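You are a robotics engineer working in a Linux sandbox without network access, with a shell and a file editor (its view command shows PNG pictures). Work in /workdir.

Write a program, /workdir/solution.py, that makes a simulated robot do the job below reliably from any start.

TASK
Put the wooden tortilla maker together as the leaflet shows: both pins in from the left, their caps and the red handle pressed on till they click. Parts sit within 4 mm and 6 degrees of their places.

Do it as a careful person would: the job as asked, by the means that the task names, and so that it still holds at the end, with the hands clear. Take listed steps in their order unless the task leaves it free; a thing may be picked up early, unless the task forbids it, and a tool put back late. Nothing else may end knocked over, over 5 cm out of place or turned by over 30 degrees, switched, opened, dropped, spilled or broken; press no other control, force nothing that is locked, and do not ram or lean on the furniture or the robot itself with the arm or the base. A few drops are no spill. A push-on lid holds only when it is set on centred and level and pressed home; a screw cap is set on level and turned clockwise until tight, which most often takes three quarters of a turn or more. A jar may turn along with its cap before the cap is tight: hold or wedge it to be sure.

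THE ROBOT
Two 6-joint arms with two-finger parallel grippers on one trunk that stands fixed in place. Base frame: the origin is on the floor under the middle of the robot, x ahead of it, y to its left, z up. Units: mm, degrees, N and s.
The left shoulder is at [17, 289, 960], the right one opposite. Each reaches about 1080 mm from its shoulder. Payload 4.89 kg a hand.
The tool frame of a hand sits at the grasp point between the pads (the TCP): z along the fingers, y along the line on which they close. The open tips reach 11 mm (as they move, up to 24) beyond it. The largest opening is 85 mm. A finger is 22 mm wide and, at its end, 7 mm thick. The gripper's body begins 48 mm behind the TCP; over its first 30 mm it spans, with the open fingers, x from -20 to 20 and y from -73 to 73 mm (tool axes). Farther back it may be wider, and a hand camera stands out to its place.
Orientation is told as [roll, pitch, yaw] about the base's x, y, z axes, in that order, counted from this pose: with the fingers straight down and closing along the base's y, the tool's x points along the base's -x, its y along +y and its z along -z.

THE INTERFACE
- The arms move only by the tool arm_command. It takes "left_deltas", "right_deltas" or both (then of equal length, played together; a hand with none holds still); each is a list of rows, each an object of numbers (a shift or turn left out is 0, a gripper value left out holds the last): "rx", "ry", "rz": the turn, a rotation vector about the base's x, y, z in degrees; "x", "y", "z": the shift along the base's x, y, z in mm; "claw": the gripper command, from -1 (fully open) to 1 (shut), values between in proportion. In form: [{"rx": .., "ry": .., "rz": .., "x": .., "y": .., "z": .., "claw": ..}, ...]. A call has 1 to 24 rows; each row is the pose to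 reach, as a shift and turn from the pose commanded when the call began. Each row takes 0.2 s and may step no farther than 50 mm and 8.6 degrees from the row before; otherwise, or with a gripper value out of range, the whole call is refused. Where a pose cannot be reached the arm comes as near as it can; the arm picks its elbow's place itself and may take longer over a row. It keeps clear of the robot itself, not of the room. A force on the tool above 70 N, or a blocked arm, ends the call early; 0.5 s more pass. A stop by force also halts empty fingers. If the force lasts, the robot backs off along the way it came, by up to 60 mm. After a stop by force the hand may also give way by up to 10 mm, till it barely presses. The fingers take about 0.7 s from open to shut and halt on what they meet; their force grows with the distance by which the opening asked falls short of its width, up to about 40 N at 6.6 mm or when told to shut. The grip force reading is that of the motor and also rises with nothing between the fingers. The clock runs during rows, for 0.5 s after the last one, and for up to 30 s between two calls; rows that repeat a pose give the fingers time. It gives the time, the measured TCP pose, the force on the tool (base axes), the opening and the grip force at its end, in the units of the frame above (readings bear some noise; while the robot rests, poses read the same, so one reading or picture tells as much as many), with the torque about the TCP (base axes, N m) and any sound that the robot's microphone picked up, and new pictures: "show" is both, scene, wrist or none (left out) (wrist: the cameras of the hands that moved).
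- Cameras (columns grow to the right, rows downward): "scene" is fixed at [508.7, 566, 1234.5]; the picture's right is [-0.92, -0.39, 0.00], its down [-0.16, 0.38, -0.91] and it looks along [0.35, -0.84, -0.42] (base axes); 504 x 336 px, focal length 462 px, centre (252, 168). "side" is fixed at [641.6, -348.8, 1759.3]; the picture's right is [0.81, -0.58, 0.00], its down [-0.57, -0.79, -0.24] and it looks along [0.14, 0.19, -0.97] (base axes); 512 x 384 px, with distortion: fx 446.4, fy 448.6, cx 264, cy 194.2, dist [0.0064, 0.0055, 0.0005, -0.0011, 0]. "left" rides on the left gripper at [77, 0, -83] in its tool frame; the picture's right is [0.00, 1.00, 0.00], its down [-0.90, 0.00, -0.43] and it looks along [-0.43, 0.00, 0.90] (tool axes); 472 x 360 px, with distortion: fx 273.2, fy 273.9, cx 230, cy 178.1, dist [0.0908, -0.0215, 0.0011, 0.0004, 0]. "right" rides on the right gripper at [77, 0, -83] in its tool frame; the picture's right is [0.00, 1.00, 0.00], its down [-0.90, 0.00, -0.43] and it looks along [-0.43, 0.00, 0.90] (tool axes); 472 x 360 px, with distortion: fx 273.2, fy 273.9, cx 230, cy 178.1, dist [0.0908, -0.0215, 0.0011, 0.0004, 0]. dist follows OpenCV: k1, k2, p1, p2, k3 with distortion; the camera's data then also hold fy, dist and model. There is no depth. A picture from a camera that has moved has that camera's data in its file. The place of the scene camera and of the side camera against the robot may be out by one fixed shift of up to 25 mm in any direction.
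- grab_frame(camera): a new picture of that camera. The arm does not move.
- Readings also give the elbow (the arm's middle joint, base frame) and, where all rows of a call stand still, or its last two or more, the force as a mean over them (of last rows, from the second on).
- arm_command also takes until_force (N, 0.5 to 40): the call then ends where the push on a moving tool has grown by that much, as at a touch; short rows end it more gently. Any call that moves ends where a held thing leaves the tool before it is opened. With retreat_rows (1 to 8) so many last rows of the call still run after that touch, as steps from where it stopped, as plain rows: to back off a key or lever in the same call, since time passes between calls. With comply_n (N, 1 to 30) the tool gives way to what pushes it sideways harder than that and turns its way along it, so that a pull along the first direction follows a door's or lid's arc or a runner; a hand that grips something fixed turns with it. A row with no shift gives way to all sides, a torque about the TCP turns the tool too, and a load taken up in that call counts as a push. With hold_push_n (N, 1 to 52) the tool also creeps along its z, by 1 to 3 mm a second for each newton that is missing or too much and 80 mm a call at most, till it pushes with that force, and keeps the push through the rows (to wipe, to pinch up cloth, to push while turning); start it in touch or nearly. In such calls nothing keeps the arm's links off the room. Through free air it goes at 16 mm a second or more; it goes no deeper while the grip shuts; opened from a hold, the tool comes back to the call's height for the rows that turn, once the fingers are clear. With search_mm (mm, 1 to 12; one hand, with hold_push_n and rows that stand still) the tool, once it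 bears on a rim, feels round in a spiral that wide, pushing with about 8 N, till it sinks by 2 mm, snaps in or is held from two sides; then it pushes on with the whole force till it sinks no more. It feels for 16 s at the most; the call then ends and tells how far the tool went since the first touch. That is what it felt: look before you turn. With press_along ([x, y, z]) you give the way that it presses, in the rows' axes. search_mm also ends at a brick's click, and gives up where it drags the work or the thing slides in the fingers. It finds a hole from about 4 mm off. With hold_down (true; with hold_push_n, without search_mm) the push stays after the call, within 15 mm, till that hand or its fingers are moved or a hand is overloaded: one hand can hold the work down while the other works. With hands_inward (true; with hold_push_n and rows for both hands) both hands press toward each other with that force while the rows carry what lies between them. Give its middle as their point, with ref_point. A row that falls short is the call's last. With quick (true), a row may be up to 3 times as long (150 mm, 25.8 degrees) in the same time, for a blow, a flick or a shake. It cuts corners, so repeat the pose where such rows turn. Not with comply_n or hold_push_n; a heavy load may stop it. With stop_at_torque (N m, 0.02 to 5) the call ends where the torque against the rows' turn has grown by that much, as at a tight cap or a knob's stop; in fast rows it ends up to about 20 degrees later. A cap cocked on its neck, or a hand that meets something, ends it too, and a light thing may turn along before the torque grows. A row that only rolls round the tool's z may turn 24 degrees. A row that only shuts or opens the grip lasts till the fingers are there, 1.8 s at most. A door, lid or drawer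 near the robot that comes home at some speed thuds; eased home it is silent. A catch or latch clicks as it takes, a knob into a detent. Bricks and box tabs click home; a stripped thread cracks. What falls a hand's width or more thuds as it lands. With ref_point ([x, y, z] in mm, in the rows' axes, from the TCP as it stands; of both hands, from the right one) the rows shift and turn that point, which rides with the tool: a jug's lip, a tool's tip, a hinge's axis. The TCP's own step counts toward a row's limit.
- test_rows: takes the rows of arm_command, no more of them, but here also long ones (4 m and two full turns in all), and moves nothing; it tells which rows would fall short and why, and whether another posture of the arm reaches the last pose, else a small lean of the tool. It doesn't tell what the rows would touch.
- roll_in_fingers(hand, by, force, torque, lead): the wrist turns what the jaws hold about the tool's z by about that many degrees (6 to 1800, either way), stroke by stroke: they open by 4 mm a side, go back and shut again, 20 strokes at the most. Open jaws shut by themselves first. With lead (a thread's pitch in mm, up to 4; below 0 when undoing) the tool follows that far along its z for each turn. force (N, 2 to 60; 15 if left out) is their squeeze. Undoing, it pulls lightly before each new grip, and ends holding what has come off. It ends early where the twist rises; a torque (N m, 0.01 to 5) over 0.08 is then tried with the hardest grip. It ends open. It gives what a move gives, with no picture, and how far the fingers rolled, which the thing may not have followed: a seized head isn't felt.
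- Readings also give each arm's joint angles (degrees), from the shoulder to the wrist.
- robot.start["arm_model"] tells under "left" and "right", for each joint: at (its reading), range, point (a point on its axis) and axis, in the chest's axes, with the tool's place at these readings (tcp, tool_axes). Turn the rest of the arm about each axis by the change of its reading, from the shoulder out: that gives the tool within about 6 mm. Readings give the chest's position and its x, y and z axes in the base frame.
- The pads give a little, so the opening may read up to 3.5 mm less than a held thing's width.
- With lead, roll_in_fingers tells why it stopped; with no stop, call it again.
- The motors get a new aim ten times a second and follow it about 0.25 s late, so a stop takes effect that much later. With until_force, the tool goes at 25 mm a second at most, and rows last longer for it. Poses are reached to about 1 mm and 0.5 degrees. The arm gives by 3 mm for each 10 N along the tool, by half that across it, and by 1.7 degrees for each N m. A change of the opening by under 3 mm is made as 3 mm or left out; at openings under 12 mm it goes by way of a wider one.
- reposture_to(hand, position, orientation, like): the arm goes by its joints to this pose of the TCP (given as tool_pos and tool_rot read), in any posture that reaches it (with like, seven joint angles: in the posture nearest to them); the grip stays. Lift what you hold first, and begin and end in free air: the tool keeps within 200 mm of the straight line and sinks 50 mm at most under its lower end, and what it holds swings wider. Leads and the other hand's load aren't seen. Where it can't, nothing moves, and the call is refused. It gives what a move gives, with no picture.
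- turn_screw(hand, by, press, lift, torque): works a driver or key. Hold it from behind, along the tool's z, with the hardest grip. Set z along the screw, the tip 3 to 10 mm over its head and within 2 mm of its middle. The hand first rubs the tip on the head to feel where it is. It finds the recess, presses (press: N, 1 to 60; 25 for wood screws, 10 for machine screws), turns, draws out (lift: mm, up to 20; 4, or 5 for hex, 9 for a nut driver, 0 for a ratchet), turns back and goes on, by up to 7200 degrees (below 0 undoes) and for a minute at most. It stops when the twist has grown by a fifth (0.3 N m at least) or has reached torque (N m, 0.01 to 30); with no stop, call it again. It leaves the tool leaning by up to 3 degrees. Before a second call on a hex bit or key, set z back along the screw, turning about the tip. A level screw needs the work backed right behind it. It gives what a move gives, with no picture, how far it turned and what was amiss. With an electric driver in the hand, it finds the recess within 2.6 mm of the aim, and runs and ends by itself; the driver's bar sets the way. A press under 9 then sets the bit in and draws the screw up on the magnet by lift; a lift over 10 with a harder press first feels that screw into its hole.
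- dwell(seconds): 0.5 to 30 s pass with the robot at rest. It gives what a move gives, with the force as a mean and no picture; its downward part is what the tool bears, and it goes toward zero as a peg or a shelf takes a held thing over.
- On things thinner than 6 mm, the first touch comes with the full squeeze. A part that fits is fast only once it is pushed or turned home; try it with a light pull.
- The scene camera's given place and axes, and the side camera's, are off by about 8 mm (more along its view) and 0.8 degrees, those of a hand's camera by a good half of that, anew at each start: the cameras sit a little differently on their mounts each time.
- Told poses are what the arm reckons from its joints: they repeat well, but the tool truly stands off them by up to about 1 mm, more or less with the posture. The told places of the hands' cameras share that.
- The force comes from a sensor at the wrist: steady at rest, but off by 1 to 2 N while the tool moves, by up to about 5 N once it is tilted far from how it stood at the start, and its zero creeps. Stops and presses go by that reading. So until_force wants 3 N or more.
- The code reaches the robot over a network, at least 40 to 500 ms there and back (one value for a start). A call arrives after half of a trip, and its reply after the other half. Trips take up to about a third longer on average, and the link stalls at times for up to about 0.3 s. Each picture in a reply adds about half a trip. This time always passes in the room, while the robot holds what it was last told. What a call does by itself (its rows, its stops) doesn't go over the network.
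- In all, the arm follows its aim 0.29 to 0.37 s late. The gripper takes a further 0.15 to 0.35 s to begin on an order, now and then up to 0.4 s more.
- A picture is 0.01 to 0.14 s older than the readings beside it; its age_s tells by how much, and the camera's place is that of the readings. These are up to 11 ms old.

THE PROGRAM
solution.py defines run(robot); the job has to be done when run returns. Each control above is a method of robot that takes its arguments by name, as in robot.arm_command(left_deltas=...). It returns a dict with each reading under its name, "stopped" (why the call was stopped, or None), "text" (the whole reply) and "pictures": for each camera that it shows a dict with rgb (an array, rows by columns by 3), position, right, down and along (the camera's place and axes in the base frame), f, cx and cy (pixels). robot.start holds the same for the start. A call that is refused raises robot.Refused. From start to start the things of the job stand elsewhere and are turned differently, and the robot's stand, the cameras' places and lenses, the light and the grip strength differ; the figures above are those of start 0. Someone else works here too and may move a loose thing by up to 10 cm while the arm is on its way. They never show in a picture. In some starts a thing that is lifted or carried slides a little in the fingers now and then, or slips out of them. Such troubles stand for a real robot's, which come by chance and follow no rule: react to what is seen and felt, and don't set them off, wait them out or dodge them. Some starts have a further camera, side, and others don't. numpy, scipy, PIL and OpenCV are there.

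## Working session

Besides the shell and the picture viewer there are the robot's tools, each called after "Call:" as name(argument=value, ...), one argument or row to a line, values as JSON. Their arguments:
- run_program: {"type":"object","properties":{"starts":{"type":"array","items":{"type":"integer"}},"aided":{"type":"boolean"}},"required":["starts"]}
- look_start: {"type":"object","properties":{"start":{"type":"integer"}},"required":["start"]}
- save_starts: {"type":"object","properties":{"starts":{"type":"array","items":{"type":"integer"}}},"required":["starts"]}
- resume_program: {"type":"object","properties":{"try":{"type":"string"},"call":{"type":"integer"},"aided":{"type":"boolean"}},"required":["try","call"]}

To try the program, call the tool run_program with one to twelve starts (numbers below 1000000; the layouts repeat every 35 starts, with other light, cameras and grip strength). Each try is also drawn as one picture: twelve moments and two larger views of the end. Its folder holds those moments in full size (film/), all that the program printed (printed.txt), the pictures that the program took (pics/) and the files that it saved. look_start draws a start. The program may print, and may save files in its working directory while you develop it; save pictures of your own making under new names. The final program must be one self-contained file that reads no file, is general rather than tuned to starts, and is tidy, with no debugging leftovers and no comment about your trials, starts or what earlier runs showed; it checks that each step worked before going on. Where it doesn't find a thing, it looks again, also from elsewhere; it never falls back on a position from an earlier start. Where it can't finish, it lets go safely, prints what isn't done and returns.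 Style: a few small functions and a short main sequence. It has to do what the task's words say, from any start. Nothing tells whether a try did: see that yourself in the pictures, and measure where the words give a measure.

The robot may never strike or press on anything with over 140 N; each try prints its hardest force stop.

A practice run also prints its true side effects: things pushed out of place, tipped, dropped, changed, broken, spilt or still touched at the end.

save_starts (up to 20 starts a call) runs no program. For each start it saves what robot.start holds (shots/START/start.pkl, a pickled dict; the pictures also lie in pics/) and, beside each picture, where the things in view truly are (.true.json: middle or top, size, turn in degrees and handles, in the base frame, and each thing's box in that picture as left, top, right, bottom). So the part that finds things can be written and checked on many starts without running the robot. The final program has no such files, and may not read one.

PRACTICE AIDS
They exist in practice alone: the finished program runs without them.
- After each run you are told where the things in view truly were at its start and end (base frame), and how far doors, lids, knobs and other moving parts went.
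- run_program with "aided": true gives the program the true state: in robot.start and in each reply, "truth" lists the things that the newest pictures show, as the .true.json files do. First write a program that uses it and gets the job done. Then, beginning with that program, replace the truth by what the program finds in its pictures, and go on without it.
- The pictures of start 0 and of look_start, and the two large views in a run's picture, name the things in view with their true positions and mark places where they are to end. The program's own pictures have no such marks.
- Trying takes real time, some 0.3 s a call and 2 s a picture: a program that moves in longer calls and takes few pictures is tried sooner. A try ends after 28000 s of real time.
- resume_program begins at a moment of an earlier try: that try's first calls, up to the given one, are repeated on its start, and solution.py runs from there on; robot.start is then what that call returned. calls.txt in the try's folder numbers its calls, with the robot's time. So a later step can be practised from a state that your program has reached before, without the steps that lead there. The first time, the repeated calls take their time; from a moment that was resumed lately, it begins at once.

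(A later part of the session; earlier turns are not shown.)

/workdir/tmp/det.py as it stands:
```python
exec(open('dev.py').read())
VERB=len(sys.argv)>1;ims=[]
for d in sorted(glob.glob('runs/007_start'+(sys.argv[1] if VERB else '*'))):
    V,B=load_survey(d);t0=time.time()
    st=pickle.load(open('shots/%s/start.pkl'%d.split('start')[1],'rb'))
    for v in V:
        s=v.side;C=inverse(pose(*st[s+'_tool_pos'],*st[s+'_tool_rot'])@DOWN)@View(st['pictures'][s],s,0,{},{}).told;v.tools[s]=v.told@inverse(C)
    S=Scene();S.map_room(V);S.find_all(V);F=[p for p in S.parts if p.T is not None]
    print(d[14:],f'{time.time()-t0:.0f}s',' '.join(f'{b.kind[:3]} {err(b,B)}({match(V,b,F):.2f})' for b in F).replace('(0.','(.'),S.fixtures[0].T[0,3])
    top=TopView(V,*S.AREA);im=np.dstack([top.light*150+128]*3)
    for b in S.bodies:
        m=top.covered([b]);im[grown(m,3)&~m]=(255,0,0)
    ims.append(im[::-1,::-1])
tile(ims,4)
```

View /workdir/tmp/a.png

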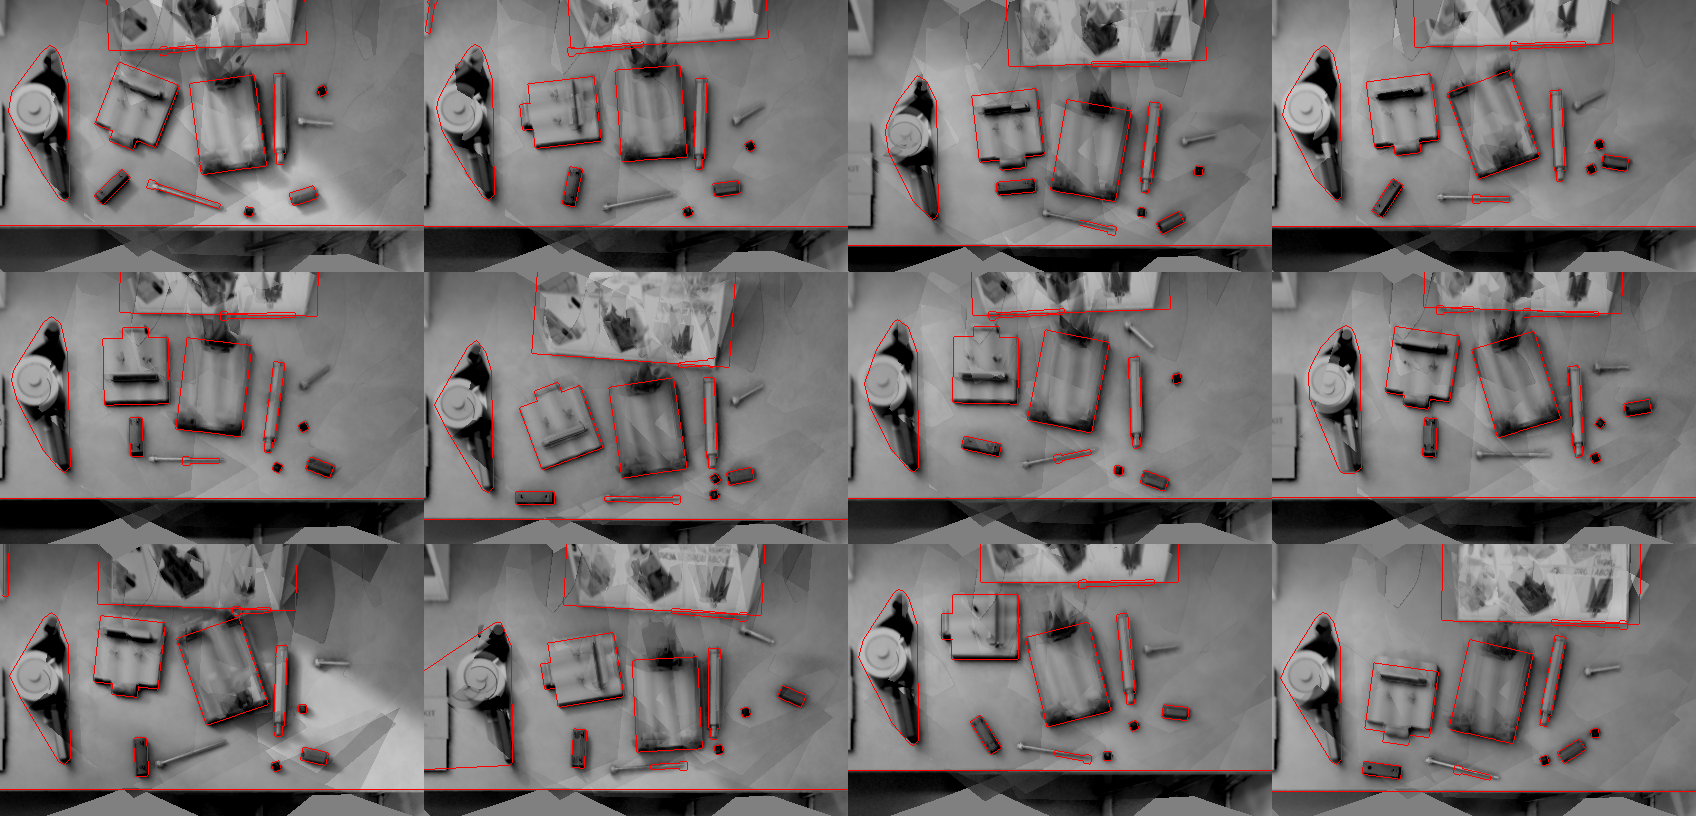

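```bash
cd /workdir && ls && wc -l src/*.py dev.py tmp/det.py
```

```text
dev.py
kin0.py
lib0.py
mont.py
montp.py
pics
runs
shots
solution.py
src
start0
tmp
zoom.py
  142 src/10_geom.py
   49 src/20_parts.py
  106 src/30_arm.py
  127 src/40_vision.py
   97 src/45_fit.py
  204 src/50_find.py
   47 dev.py
   14 tmp/det.py
  786 total
```

```bash
cd /workdir && cat src/10_geom.py src/20_parts.py src/30_arm.py
```

```text
import functools

import cv2
import numpy as np
from scipy import ndimage
from scipy.spatial.transform import Rotation


# ---------------------------------------------------------------- poses

def pose(x=0.0, y=0.0, z=0.0, roll=0.0, pitch=0.0, yaw=0.0):
    T = np.eye(4)
    T[:3, 3] = x, y, z
    if roll or pitch or yaw:
        T[:3, :3] = Rotation.from_euler("xyz", [roll, pitch, yaw], degrees=True).as_matrix()
    return T


def twist(v):
    """The pose of a shift (mm) and a rotation vector (degrees)."""
    T = pose(*v[:3])
    T[:3, :3] = cv2.Rodrigues(np.radians(np.asarray(v[3:], float)))[0]
    return T


def inverse(T):
    I = np.eye(4)
    I[:3, :3] = T[:3, :3].T
    I[:3, 3] = -T[:3, 3] @ T[:3, :3]
    return I


def apply(T, points):
    return np.asarray(points, float) @ T[:3, :3].T + T[:3, 3]


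def turn_between(A, B):
    return Rotation.from_matrix(B[:3, :3] @ A[:3, :3].T).as_rotvec(degrees=True)


def heading(T):
    return float(np.degrees(np.arctan2(T[1, 0], T[0, 0])))


def norm(v):
    return np.linalg.norm(v, axis=-1)


def unit(v):
    return v / np.maximum(norm(v), 1e-9)[..., None]


def wrap(angle):
    return (angle + 180) % 360 - 180


# ---------------------------------------------------------------- shapes

class Prism:
    """A convex outline drawn out along one axis."""

    def __init__(self, axis, low, high, outline):
        n = len(outline)
        a, b = (np.insert(np.array(outline, float), axis, end, axis=1) for end in sorted((low, high)))
        along = np.tile(np.eye(3)[axis], (n, 1))
        side = unit(np.cross(np.roll(a, -1, 0) - a, along))
        side *= np.sign(side[0] @ (a[0] - a.mean(0)))
        self.corners = np.r_[a, b]
        self.normals = np.r_[side, -along[:1], along[:1]]
        self.offsets = (self.corners @ self.normals.T).max(0)
        self.edges = np.r_[np.stack([a, np.roll(a, -1, 0), side, -along], 1),
                           np.stack([b, np.roll(b, -1, 0), side, along], 1),
                           np.stack([a, b, side, np.roll(side, 1, 0)], 1)]

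    def clearance(self, points):
        return (points @ self.normals.T - self.offsets).max(-1)

    def hides(self, points, eye):
        gap = points @ self.normals.T - self.offsets + 0.15
        rate = (eye - points) @ self.normals.T
        t = -gap / np.where(abs(rate) < 1e-9, 1e-9, rate)
        return np.where(rate <= -1e-9, t, 0).max(1) < np.where(rate > -1e-9, t, 1).min(1)


def box(x0, x1, y0, y1, z0, z1):
    return Prism(2, z0, z1, [(x0, y0), (x1, y0), (x1, y1), (x0, y1)])


def ring(u, v, radius, sides=24, start=0.0):
    angles = np.radians(start + np.arange(sides) * 360 / sides)
    return np.c_[u + radius * np.cos(angles), v + radius * np.sin(angles)]


def arch(y0, y1, x, z, radius, foot):
    return Prism(1, y0, y1, [(x + radius, foot), *ring(x, z, radius)[:13], (x - radius, foot)])


def rim(axis, at, facing, u, v, radius):
    """The edges of a hole's mouth."""
    a = np.insert(ring(u, v, radius * 1.035, 12), axis, at, axis=1)
    normal = np.tile(np.eye(3)[axis] * facing, (12, 1))
    return np.stack([a, np.roll(a, -1, 0), normal, normal], 1)


class Shape:
    """A part as a union of prisms, with sample points on the edges that a camera can see."""

    def __init__(self, prisms, rims=(), spacing=4.0):
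        self.prisms = prisms
        self.corners = np.concatenate([p.corners for p in prisms])
        self.bounds = box(*np.c_[self.corners.min(0), self.corners.max(0)].ravel())
        self.middle = prisms[0].corners.mean(0)
        self.radius = norm(self.corners - self.middle).max()
        self.edges = np.concatenate([p.edges for p in prisms] + list(rims))
        counts = np.maximum(1, np.round(norm(self.edges[:, 1] - self.edges[:, 0]) / spacing)).astype(int)
        index = np.repeat(np.arange(len(counts)), counts)
        share = np.concatenate([(np.arange(n) + 0.5) / n for n in counts])[:, None]
        a, b, n1, n2 = self.edges[index].transpose(1, 0, 2)
        points = a + (b - a) * share
        bend = (n1 * n2).sum(1)
        is_rim = bend > 0.9999
        keep = is_rim | (self.clearance(points + 0.2 * (n1 + n2)) > 0)
        for u, v in ((n1, n2), (n2, n1)):
            keep &= (bend > 0.8) | (self.clearance(points + 0.4 * u - 0.1 * v) > 0)
        self.index, self.share = index[keep], share[keep]
        self.points, self.tangents, self.n1, self.n2 = points[keep], unit(b - a)[keep], n1[keep], n2[keep]
        self.sharp, self.is_rim = (is_rim | (bend < 0.8))[keep], is_rim[keep]

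    def clearance(self, points):
        return np.min([p.clearance(points) for p in self.prisms], axis=0)

    def hides(self, points, eye, skip_last=False):
        hidden = self.bounds.hides(points, eye)
        if hidden.any():
            hidden[hidden] = np.any([p.hides(points[hidden], eye) for p in self.prisms[:len(self.prisms) - skip_last]], axis=0)
        return hidden

    def seen_from(self, eye):
        sight = eye - self.points
        front1, front2 = (sight * self.n1).sum(1) > 0, (sight * self.n2).sum(1) > 0
        index = np.flatnonzero((front1 != front2) | (self.sharp & front1))
        return index[~self.hides(self.points[index], eye)]


# ---------------------------------------------------------------- the kit
# Boards, block and lever: x runs from the hinge to the fork, y to the left, z up.
# Pins, caps and handle: x is the way in which they are pushed on.

TABLE = 740.0
HINGE_X, HINGE_Z, BOARD_Y = -100.0, 37.0, 80.0
FORK_X, FORK_Z, FORK_Y = 94.0, 79.2, 32.0
PIN_LENGTH = {"long pin": 172.0, "short pin": 76.0}
HEAD = 14.0


def bottom_board():
    prisms = [box(-112.3, 112.3, -79.2, 79.2, 4, 25), box(78, 110, -12.8, 12.8, 25, 67.2), box(107, 110, -12.8, 12.8, 67.2, 76.5)]
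    rims = []
    for s in (1, -1):
        for x, z, radius, inner, outer in ((HINGE_X, HINGE_Z, 13, 31.3, 79.8), (FORK_X, FORK_Z, 16, 12.8, 31.8)):
            prisms.append(arch(s * inner, s * outer, x, z, radius, 25))
            rims += [rim(1, s * outer, s, x, z, 4.4), rim(1, s * inner, -s, x, z, 4.4)]
    return Shape(prisms, rims)


def top_board():
    prisms = [box(14.5, 176, -79, 79, 0, 19), Prism(1, -30, 30, ring(0, 12, 11.9)), box(6, 14.5, -30, 30, 0, 19), box(117, 133, -60, 60, 19, 34.5)]
    prisms += [Prism(2, 19, 33.7, ring(80, y, 4.1, 12)) for y in (30, -30)]
    return Shape(prisms, [rim(1, s * 30, s, 0, 12, 4.4) for s in (1, -1)])


def lever():
    prisms = [box(-185.3, -7.4, -11.3, 11.3, -11.6, 11.6), Prism(1, -11.6, 11.6, ring(0, 0, 11.6)), Prism(0, -211, -185.3, ring(0, 0, 6.9))]
    return Shape(prisms, [rim(1, s * 11.6, s, 0, 0, 4.3) for s in (1, -1)])


def pin(length):
    return Shape([Prism(0, 0, length - 2, ring(0, 0, 4, 16)), Prism(0, -HEAD, 0, ring(0, 0, 8.7, 16))], spacing=3)


def socket(half_length, radius, bore):
    outline = ring(0, 0, radius / np.cos(np.pi / 8), 8, 22.5)
    return Shape([Prism(0, -half_length, half_length, outline)], [rim(0, half_length + 1, 1, 0, 0, bore)], spacing=radius / 5)


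SHAPES = {
    "bottom board": bottom_board(), "top board": top_board(), "lever": lever(),
    "block": Shape([box(-13.8, 13.8, -45.9, 45.9, 0, 23)], [rim(2, 23, 1, 0, y, 4.6) for y in (30, -30)], spacing=3),
    "long pin": pin(PIN_LENGTH["long pin"]), "short pin": pin(PIN_LENGTH["short pin"]),
    "cap": socket(7.4, 9, 4.1), "handle": socket(29.9, 14, 7),
}


# ---------------------------------------------------------------- the arms

DOWN = np.diag([-1.0, 1.0, -1.0, 1.0])
UP = np.array([0.0, 0.0, 1.0])


def fingertip(width):
    """How far the fingers reach beyond the TCP at an opening."""
    return np.sqrt(57 ** 2 - (width / 2 - 6.3) ** 2) - 33


def leaning(T):
    """Splits a tool pose's turn into its lean from straight down (a rotation vector) and its yaw."""
    z = T[:3, 2]
    lean = unit(np.cross(-UP, z)) * np.degrees(np.arccos(np.clip(-z[2], -1, 1)))
    return lean, heading(twist(np.r_[0, 0, 0, -lean]) @ T @ DOWN)


def shifted(T, by):
    return pose(*by) @ T


class Arm:
    """Kinematics and commands of one arm."""

    def __init__(self, robot, side, readings):
        self.robot, self.side, self.readings = robot, side, readings
        model = robot.start["arm_model"][side]
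        points, axes = np.array(model["point"]), np.array(model["axis"])
        self.base = points[0] + robot.start["chest position"]
        self.offset = (points[6] - points[0]) @ axes[1]
        self.links = norm(np.cross(points[3] - points[1], axes[1])), norm(np.cross(points[4] - points[3], axes[1]))
        self.wrist = norm(np.cross(points[6] - points[5], axes[6]))
        self.tool = norm(np.cross(model["tcp"] - points[5], axes[5]))

    @property
    def T(self):
        return pose(*self.readings[self.side + "_tool_pos"], *self.readings[self.side + "_tool_rot"]) @ DOWN

    @property
    def width(self):
        return self.readings[self.side + "_gripper_width"]

    @property
    def force(self):
        return np.array(self.readings.get(self.side + "_mean force", self.readings[self.side + "_force"]))

    def bearing(self, T):
        """The direction in which the arm's plane points, in radians."""
        d = T[:3, 3] - self.tool * T[:3, 2] - self.base
        return np.arctan2(d[1], d[0]) - np.arcsin(np.clip(self.offset / np.hypot(d[0], d[1]), -1, 1))

    def wrist_points(self, T):
        bearing = self.bearing(T)
        across = np.array([-np.sin(bearing), np.cos(bearing), 0])
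        last = T[:3, 3] - self.tool * T[:3, 2]
        middle = last - self.wrist * unit(np.cross(T[:3, 2], across))
        return last, middle, middle - self.offset * across

    def slack(self, T):
        """By how many mm the arm could stretch farther at this pose; negative where it cannot take it."""
        last, middle, first = self.wrist_points(T)
        forward = unit(last - middle)
        if forward @ T[:3, 0] > np.cos(np.radians(12)) or abs(unit(middle - first) @ T[:3, 2]) > 0.92 or forward[2] > 0.95:
            return -1.0
        return sum(self.links) - 12 - norm(first - self.base)

    def line(self, A, B, step, turn):
        """Poses from A to B on which the last joint does not pass its end."""
        ends = []
        for T in (A, B):
            lean, yaw = leaning(T)
            bearing = np.degrees(self.bearing(T))
            ends.append(np.r_[T[:3, 3], lean, bearing + wrap(yaw - bearing)])
        change = ends[1] - ends[0]
        count = int(max(norm(change[:3]) / step, (norm(change[3:6]) + abs(change[6])) / turn)) + 1
        stops = ends[0] + np.outer(np.arange(1, count + 1) / count, change)
        return [twist(v[:6]) @ pose(yaw=v[6]) @ DOWN for v in stops]

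    def rows(self, poses, start):
        keys = "x", "y", "z", "rx", "ry", "rz"
        return [dict(zip(keys, map(float, np.r_[T[:3, 3] - start[:3, 3], turn_between(start, T)]))) for T in poses]

    def command(self, rows, **options):
        reply = self.robot.arm_command(**{self.side + "_deltas": rows}, **options)
        self.readings.clear()
        self.readings.update(reply)
        return reply

    def follow(self, poses, **options):
        """Runs through the poses; tells whether it got to the last one."""
        start = self.T
        for i in range(0, len(poses), 24):
            batch = poses[i:i + 24]
            if self.command(self.rows(batch, start), **options)["stopped"] or norm(self.T[:3, 3] - batch[-1][:3, 3]) > 6:
                return False
            start = batch[-1]
        return True

    def move(self, T, step=40, turn=8, **options):
        return self.follow(self.line(self.T, T, step, turn), **options)

    def open_to(self, width):
        self.command([{"claw": float(np.clip(1 - width / 42.5, -1, 1))}])
```

```bash
cd /workdir && cat src/40_vision.py src/45_fit.py
```

```text
# ---------------------------------------------------------------- seeing

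class Body:
    """A thing with a shape and a pose: in the base frame, or in that of the hand or the body that carries it."""

    def __init__(self, kind, T, hand=None, shape=None):
        self.kind, self.T, self.hand, self.on = kind, T, hand, None
        self.shape = shape or SHAPES[kind]

    def world(self, tools=None):
        return tools[self.hand] @ self.T if self.hand else self.on.T @ self.T if self.on else self.T


@functools.lru_cache(None)
def pads(width):
    tip, half = fingertip(width), width / 2
    outline = [(-11, tip - 37), (11, tip - 37), *ring(6.5, tip - 4.5, 4.5, 16)[:5], *ring(-6.5, tip - 4.5, 4.5, 16)[4:9]]
    shape = Shape([Prism(1, s * half, s * (half + 6.6), outline) for s in (1, -1)], spacing=2)
    shape.sharp[:] = False
    return shape


@functools.lru_cache(None)
def gripper(width):
    """The hand without its pads; the camera's housing is the last prism."""
    tip, half = fingertip(width), width / 2
    prisms = [box(-20, 20, -30, 30, -78, -48), Prism(2, -290, -78, ring(0, 0, 43, 8, 22.5)), box(-62, -38, -22, 22, -122, -74)]
    for s in (1, -1):
        links = [(half, tip - 36), (half + 26, tip - 32), (half + 33, tip - 45), (half / 3 + 61, -65), (half / 3 + 61, -88), (0, -88), (0, -55)]
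        links = cv2.convexHull(np.float32(links))[:, 0] * (s, 1)
        prisms += [box(-10, 10, s * (half + 6.5), s * (half + 16), tip - 38, tip - 2), Prism(0, -20, 20, links)]
    return Shape(prisms + [box(38, 112, -19, 19, -128, -76)], spacing=12)


class View:
    """A picture of a hand's camera, with the poses and openings of both hands."""

    def __init__(self, picture, side, mount, tools, widths):
        self.picture, self.side, self.mount, self.tools = picture, side, mount, tools
        self.rgb = cv2.GaussianBlur(picture["rgb"].astype(np.float32), (0, 0), 0.6)
        self.told = pose(*picture["position"])
        self.told[:3, :3] = Rotation.from_matrix(np.c_[picture["right"], picture["down"], picture["along"]]).as_matrix()
        self.error = np.zeros(6)
        self.pads = {s: Body("pads", np.eye(4), s, pads(round(w, 1))) for s, w in widths.items()}
        self.hands = [Body("gripper", np.eye(4), s, gripper(round(w))) for s, w in widths.items()] + list(self.pads.values())

    @property
    def camera(self):
        return self.told @ twist(self.mount + self.error)

    def project(self, points):
        c = self.picture
        local = apply(inverse(self.camera), points)
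        x, y = np.moveaxis(local[..., :2] / np.maximum(local[..., 2:], 1), -1, 0)
        k1, k2, p1, p2, k3 = c.get("dist", np.zeros(5))
        r = np.minimum(x * x + y * y, 2)
        radial = 1 + r * (k1 + r * (k2 + r * k3))
        u = x * radial + 2 * p1 * x * y + p2 * (r + 2 * x * x)
        v = y * radial + 2 * p2 * x * y + p1 * (r + 2 * y * y)
        return np.where(r[..., None] < 2, np.stack([c["f"] * u + c["cx"], c.get("fy", c["f"]) * v + c["cy"]], -1), -99)

    def place_of(self, body):
        """Where a body is; what the camera's own hand holds shares the error of this view."""
        T = body.world(self.tools)
        return self.camera @ inverse(self.told @ twist(self.mount)) @ T if body.hand == self.side else T

    def shows(self, points, bodies=(), but=None):
        """Which points lie in the picture and are hidden neither by the bodies nor by a hand."""
        uv, eye = self.project(points), self.camera[:3, 3]
        shown = ((uv > 4) & (uv < np.array(self.rgb.shape[1::-1]) - 5)).all(1)
        for body in [*bodies, *self.hands]:
            if body is not but and shown.any():
                to_body = inverse(self.place_of(body))
                own = body.kind == "gripper" and body.hand == self.side
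                shown[shown] = ~body.shape.hides(apply(to_body, points[shown]), apply(to_body, eye), skip_last=own)
        return shown

    def sample(self, uv, image=None):
        uv = np.float32(uv)
        return cv2.remap(self.rgb if image is None else image, uv[..., 0], uv[..., 1], cv2.INTER_LINEAR, borderMode=cv2.BORDER_REPLICATE)


class Edges:
    """The edge points of a body that a view shows, and the picture's contrast across each of them."""

    def __init__(self, view, body, others):
        self.view, self.body = view, body
        T = view.place_of(body)
        index = body.shape.seen_from(apply(inverse(T), view.camera[:3, 3]))
        self.index = index[view.shows(apply(T, body.shape.points[index]), others, but=body)]

    def measure(self, reach):
        view, shape, index = self.view, self.body.shape, self.index
        T, camera = view.place_of(self.body), view.camera
        self.points = apply(T, shape.points[index])
        self.uv = view.project(self.points)
        along = unit(view.project(self.points + 0.1 * shape.tangents[index] @ T[:3, :3].T) - self.uv)
        across = np.c_[-along[:, 1], along[:, 0]]
        local = apply(inverse(camera), self.points)
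        self.rate = np.c_[across, -(across * local[:, :2]).sum(1) / local[:, 2]] * (view.picture["f"] / local[:, 2:]) @ camera[:3, :3].T
        outward = np.where((self.rate @ T[:3, :3] * (shape.n1 + shape.n2)[index]).sum(1) < 0, -1, 1)[:, None]
        across, self.rate = across * outward, self.rate * outward
        steps = np.arange(-reach - 1.25, reach + 5.3, 0.5)
        grid = self.uv[:, None] + across[:, None] * steps[:, None]
        profile = np.mean([view.sample(grid + k * along[:, None]) for k in (-2.2, -0.7, 0.7, 2.2)], axis=0)
        level = profile.mean((1, 2), keepdims=True) + 8
        light = (profile / level) ** 2.2 * np.sqrt(level * 100) / 2.2
        contrast = norm(light[:, 3:] - light[:, :-3])
        if self.body.kind in PIN_LENGTH:
            contrast[:, :-8] = np.maximum(contrast[:, :-8] - 0.6 * np.maximum(contrast[:, 6:-2], contrast[:, 8:]), 0)
        self.offsets, self.contrast = steps[:-11] + 0.75, contrast[:, :-8]
        self.trust = np.where(self.points[:, 2] < TABLE + (4.5 if self.body.kind == "bottom board" else 1.5), 0.15, 1.0)

    def peaks(self):
        """For each point: how many pixels off the nearest clear edge lies, and how clear it is."""
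        c, offsets = self.contrast, self.offsets
        merit = (c[:, 1:-1] >= c[:, 2:]) * (c[:, 1:-1] > c[:, :-2]) * np.sqrt(c[:, 1:-1]) * np.exp(-(offsets[1:-1] / offsets[-1]) ** 2)
        i, j = np.arange(len(c)), merit.argmax(1) + 1
        before, peak, after = c[i, j - 1], c[i, j], c[i, j + 1]
        found = merit.max(1) > 0
        return found * (offsets[j] + 0.25 * (before - after) / np.minimum(before - 2 * peak + after, -1e-6)), found * np.clip((peak - 3) / 9, 0, 1)

    def slopes(self, frame):
        """Pixels across the edges for each mm and degree of a twist about a frame."""
        return np.c_[self.rate @ frame[:3, :3], np.radians(np.cross(self.points - frame[:3, 3], self.rate)) @ frame[:3, :3]]


FLAT = np.array([1.0, 1, 0, 0, 0, 1])
MOUNT_SPREAD = np.array([4, 4, 4, 0.4, 0.4, 0.4])
VIEW_SPREAD = np.array([0.3, 0.3, 0.3, 0.03, 0.03, 0.03])


def pivot(body):
    """The frame about which a body is varied: between the pads if it is held, else at its middle."""
    return pose(z=16) if body.hand else body.T @ pose(*body.shape.middle)


def vary(body, by):
    frame = pivot(body)
    body.T = frame @ twist(by) @ inverse(frame) @ body.T


def body_slopes(edges, body):
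    return edges.slopes(edges.view.place_of(body) @ inverse(body.T) @ pivot(body))


def gather(views, bodies, others):
    """The visible edges of the bodies and of what is mounted on them."""
    bodies = [*bodies, *(b for b in others if b.on in bodies and b not in bodies)]
    found = [Edges(view, body, others) for view in views for body in bodies]
    return [e for e in found if len(e.index) > 5]


def align(views, body, span, others=()):
    """Moves a body, within the span, to where most of its edges meet contrast."""
    edges = gather(views, [body], others)
    if not edges:
        return
    for e in edges:
        e.measure(24)
    every = slice(None, None, 1 + sum(len(e.index) for e in edges) // 600)
    slopes = np.float32(np.concatenate([body_slopes(e, body) for e in edges])[every] * span)
    merit = np.concatenate([e.contrast / (e.contrast + 15) * e.trust[:, None] for e in edges])[every]
    best, rng = np.zeros((1, 6)), np.random.default_rng(0)
    for scale, blur in ((1, 2.0), (0.3, 1.0), (0.1, 0.5)):
        tries = np.clip(np.resize(best, (2000, 6)) + rng.uniform(-scale, scale, (2000, 6)), -1, 1)
        columns = np.clip(2 * np.float32(tries) @ slopes.T + merit.shape[1] / 2, 0, merit.shape[1] - 1).astype(np.int32)
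        scores = ndimage.gaussian_filter1d(merit, blur)[np.arange(len(merit)), columns].sum(1)
        best = tries[np.argsort(-scores * (1 - 0.02 * ((tries * (span > 0)) ** 2).sum(1)))[:8]]
    vary(body, best[0] * span)


def fit(views, spreads, others=(), reaches=(3, 2, 2), calibrate=False):
    """Least squares on the edges: the bodies' poses, a small error of each view and, if asked, the cameras' mounts."""
    edges = gather(views, spreads, others)
    unknown = {**spreads, **{view: VIEW_SPREAD for view in views}}
    mounts = {view.side: view.mount for view in views if calibrate}
    if calibrate:
        unknown.update({side: MOUNT_SPREAD for side in mounts})
        edges += [Edges(view, view.pads[view.side], others) for view in views]
    slot = {key: slice(6 * i, 6 * i + 6) for i, key in enumerate(unknown)}
    scale = np.concatenate(list(unknown.values()))
    total = np.zeros(len(scale))
    for reach in reaches if edges else ():
        rows, misses, weights = [], [], []
        for e in edges:
            e.measure(reach)
            miss, clarity = e.peaks()
            J = np.zeros((len(miss), len(scale)))
            for body in {e.body, e.body.on} & slot.keys():
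                J[:, slot[body]] = body_slopes(e, body)
            if e.body.hand != e.view.side:
                J[:, slot[e.view]] = -e.slopes(e.view.camera)
            if calibrate:
                J[:, slot[e.view.side]] = -e.slopes(e.view.camera)
            rows.append(J * scale)
            misses.append(miss)
            weights.append(clarity * e.trust)
        J, miss, weight, step = np.concatenate(rows), np.concatenate(misses), np.concatenate(weights), np.zeros(len(scale))
        for width in (0.5, 0.3, 0.22, 0.22):
            weighted = J.T * (0.7 * weight / (1 + ((miss - J @ step) / (width * reach)) ** 2))
            step = np.linalg.solve(weighted @ J + np.eye(len(scale)), weighted @ miss - total)
        total += step
        step *= scale
        for body in spreads:
            vary(body, step[slot[body]])
        for view in views:
            view.error += step[slot[view]]
        for side, mount in mounts.items():
            mount += step[slot[side]]


def match(views, body, others=(), rims_only=False):
    """The share of a body's visible edges that the pictures bear out."""
    hit, total = 0.0, 5.0
    for e in gather(views, [body], others):
        e.measure(2)
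        miss, clarity = e.peaks()
        weight = e.trust * (body.shape.is_rim[e.index] if rims_only else 1)
        hit += (weight * clarity * np.exp(-miss ** 2)).sum()
        total += weight.sum()
    return hit / total
```

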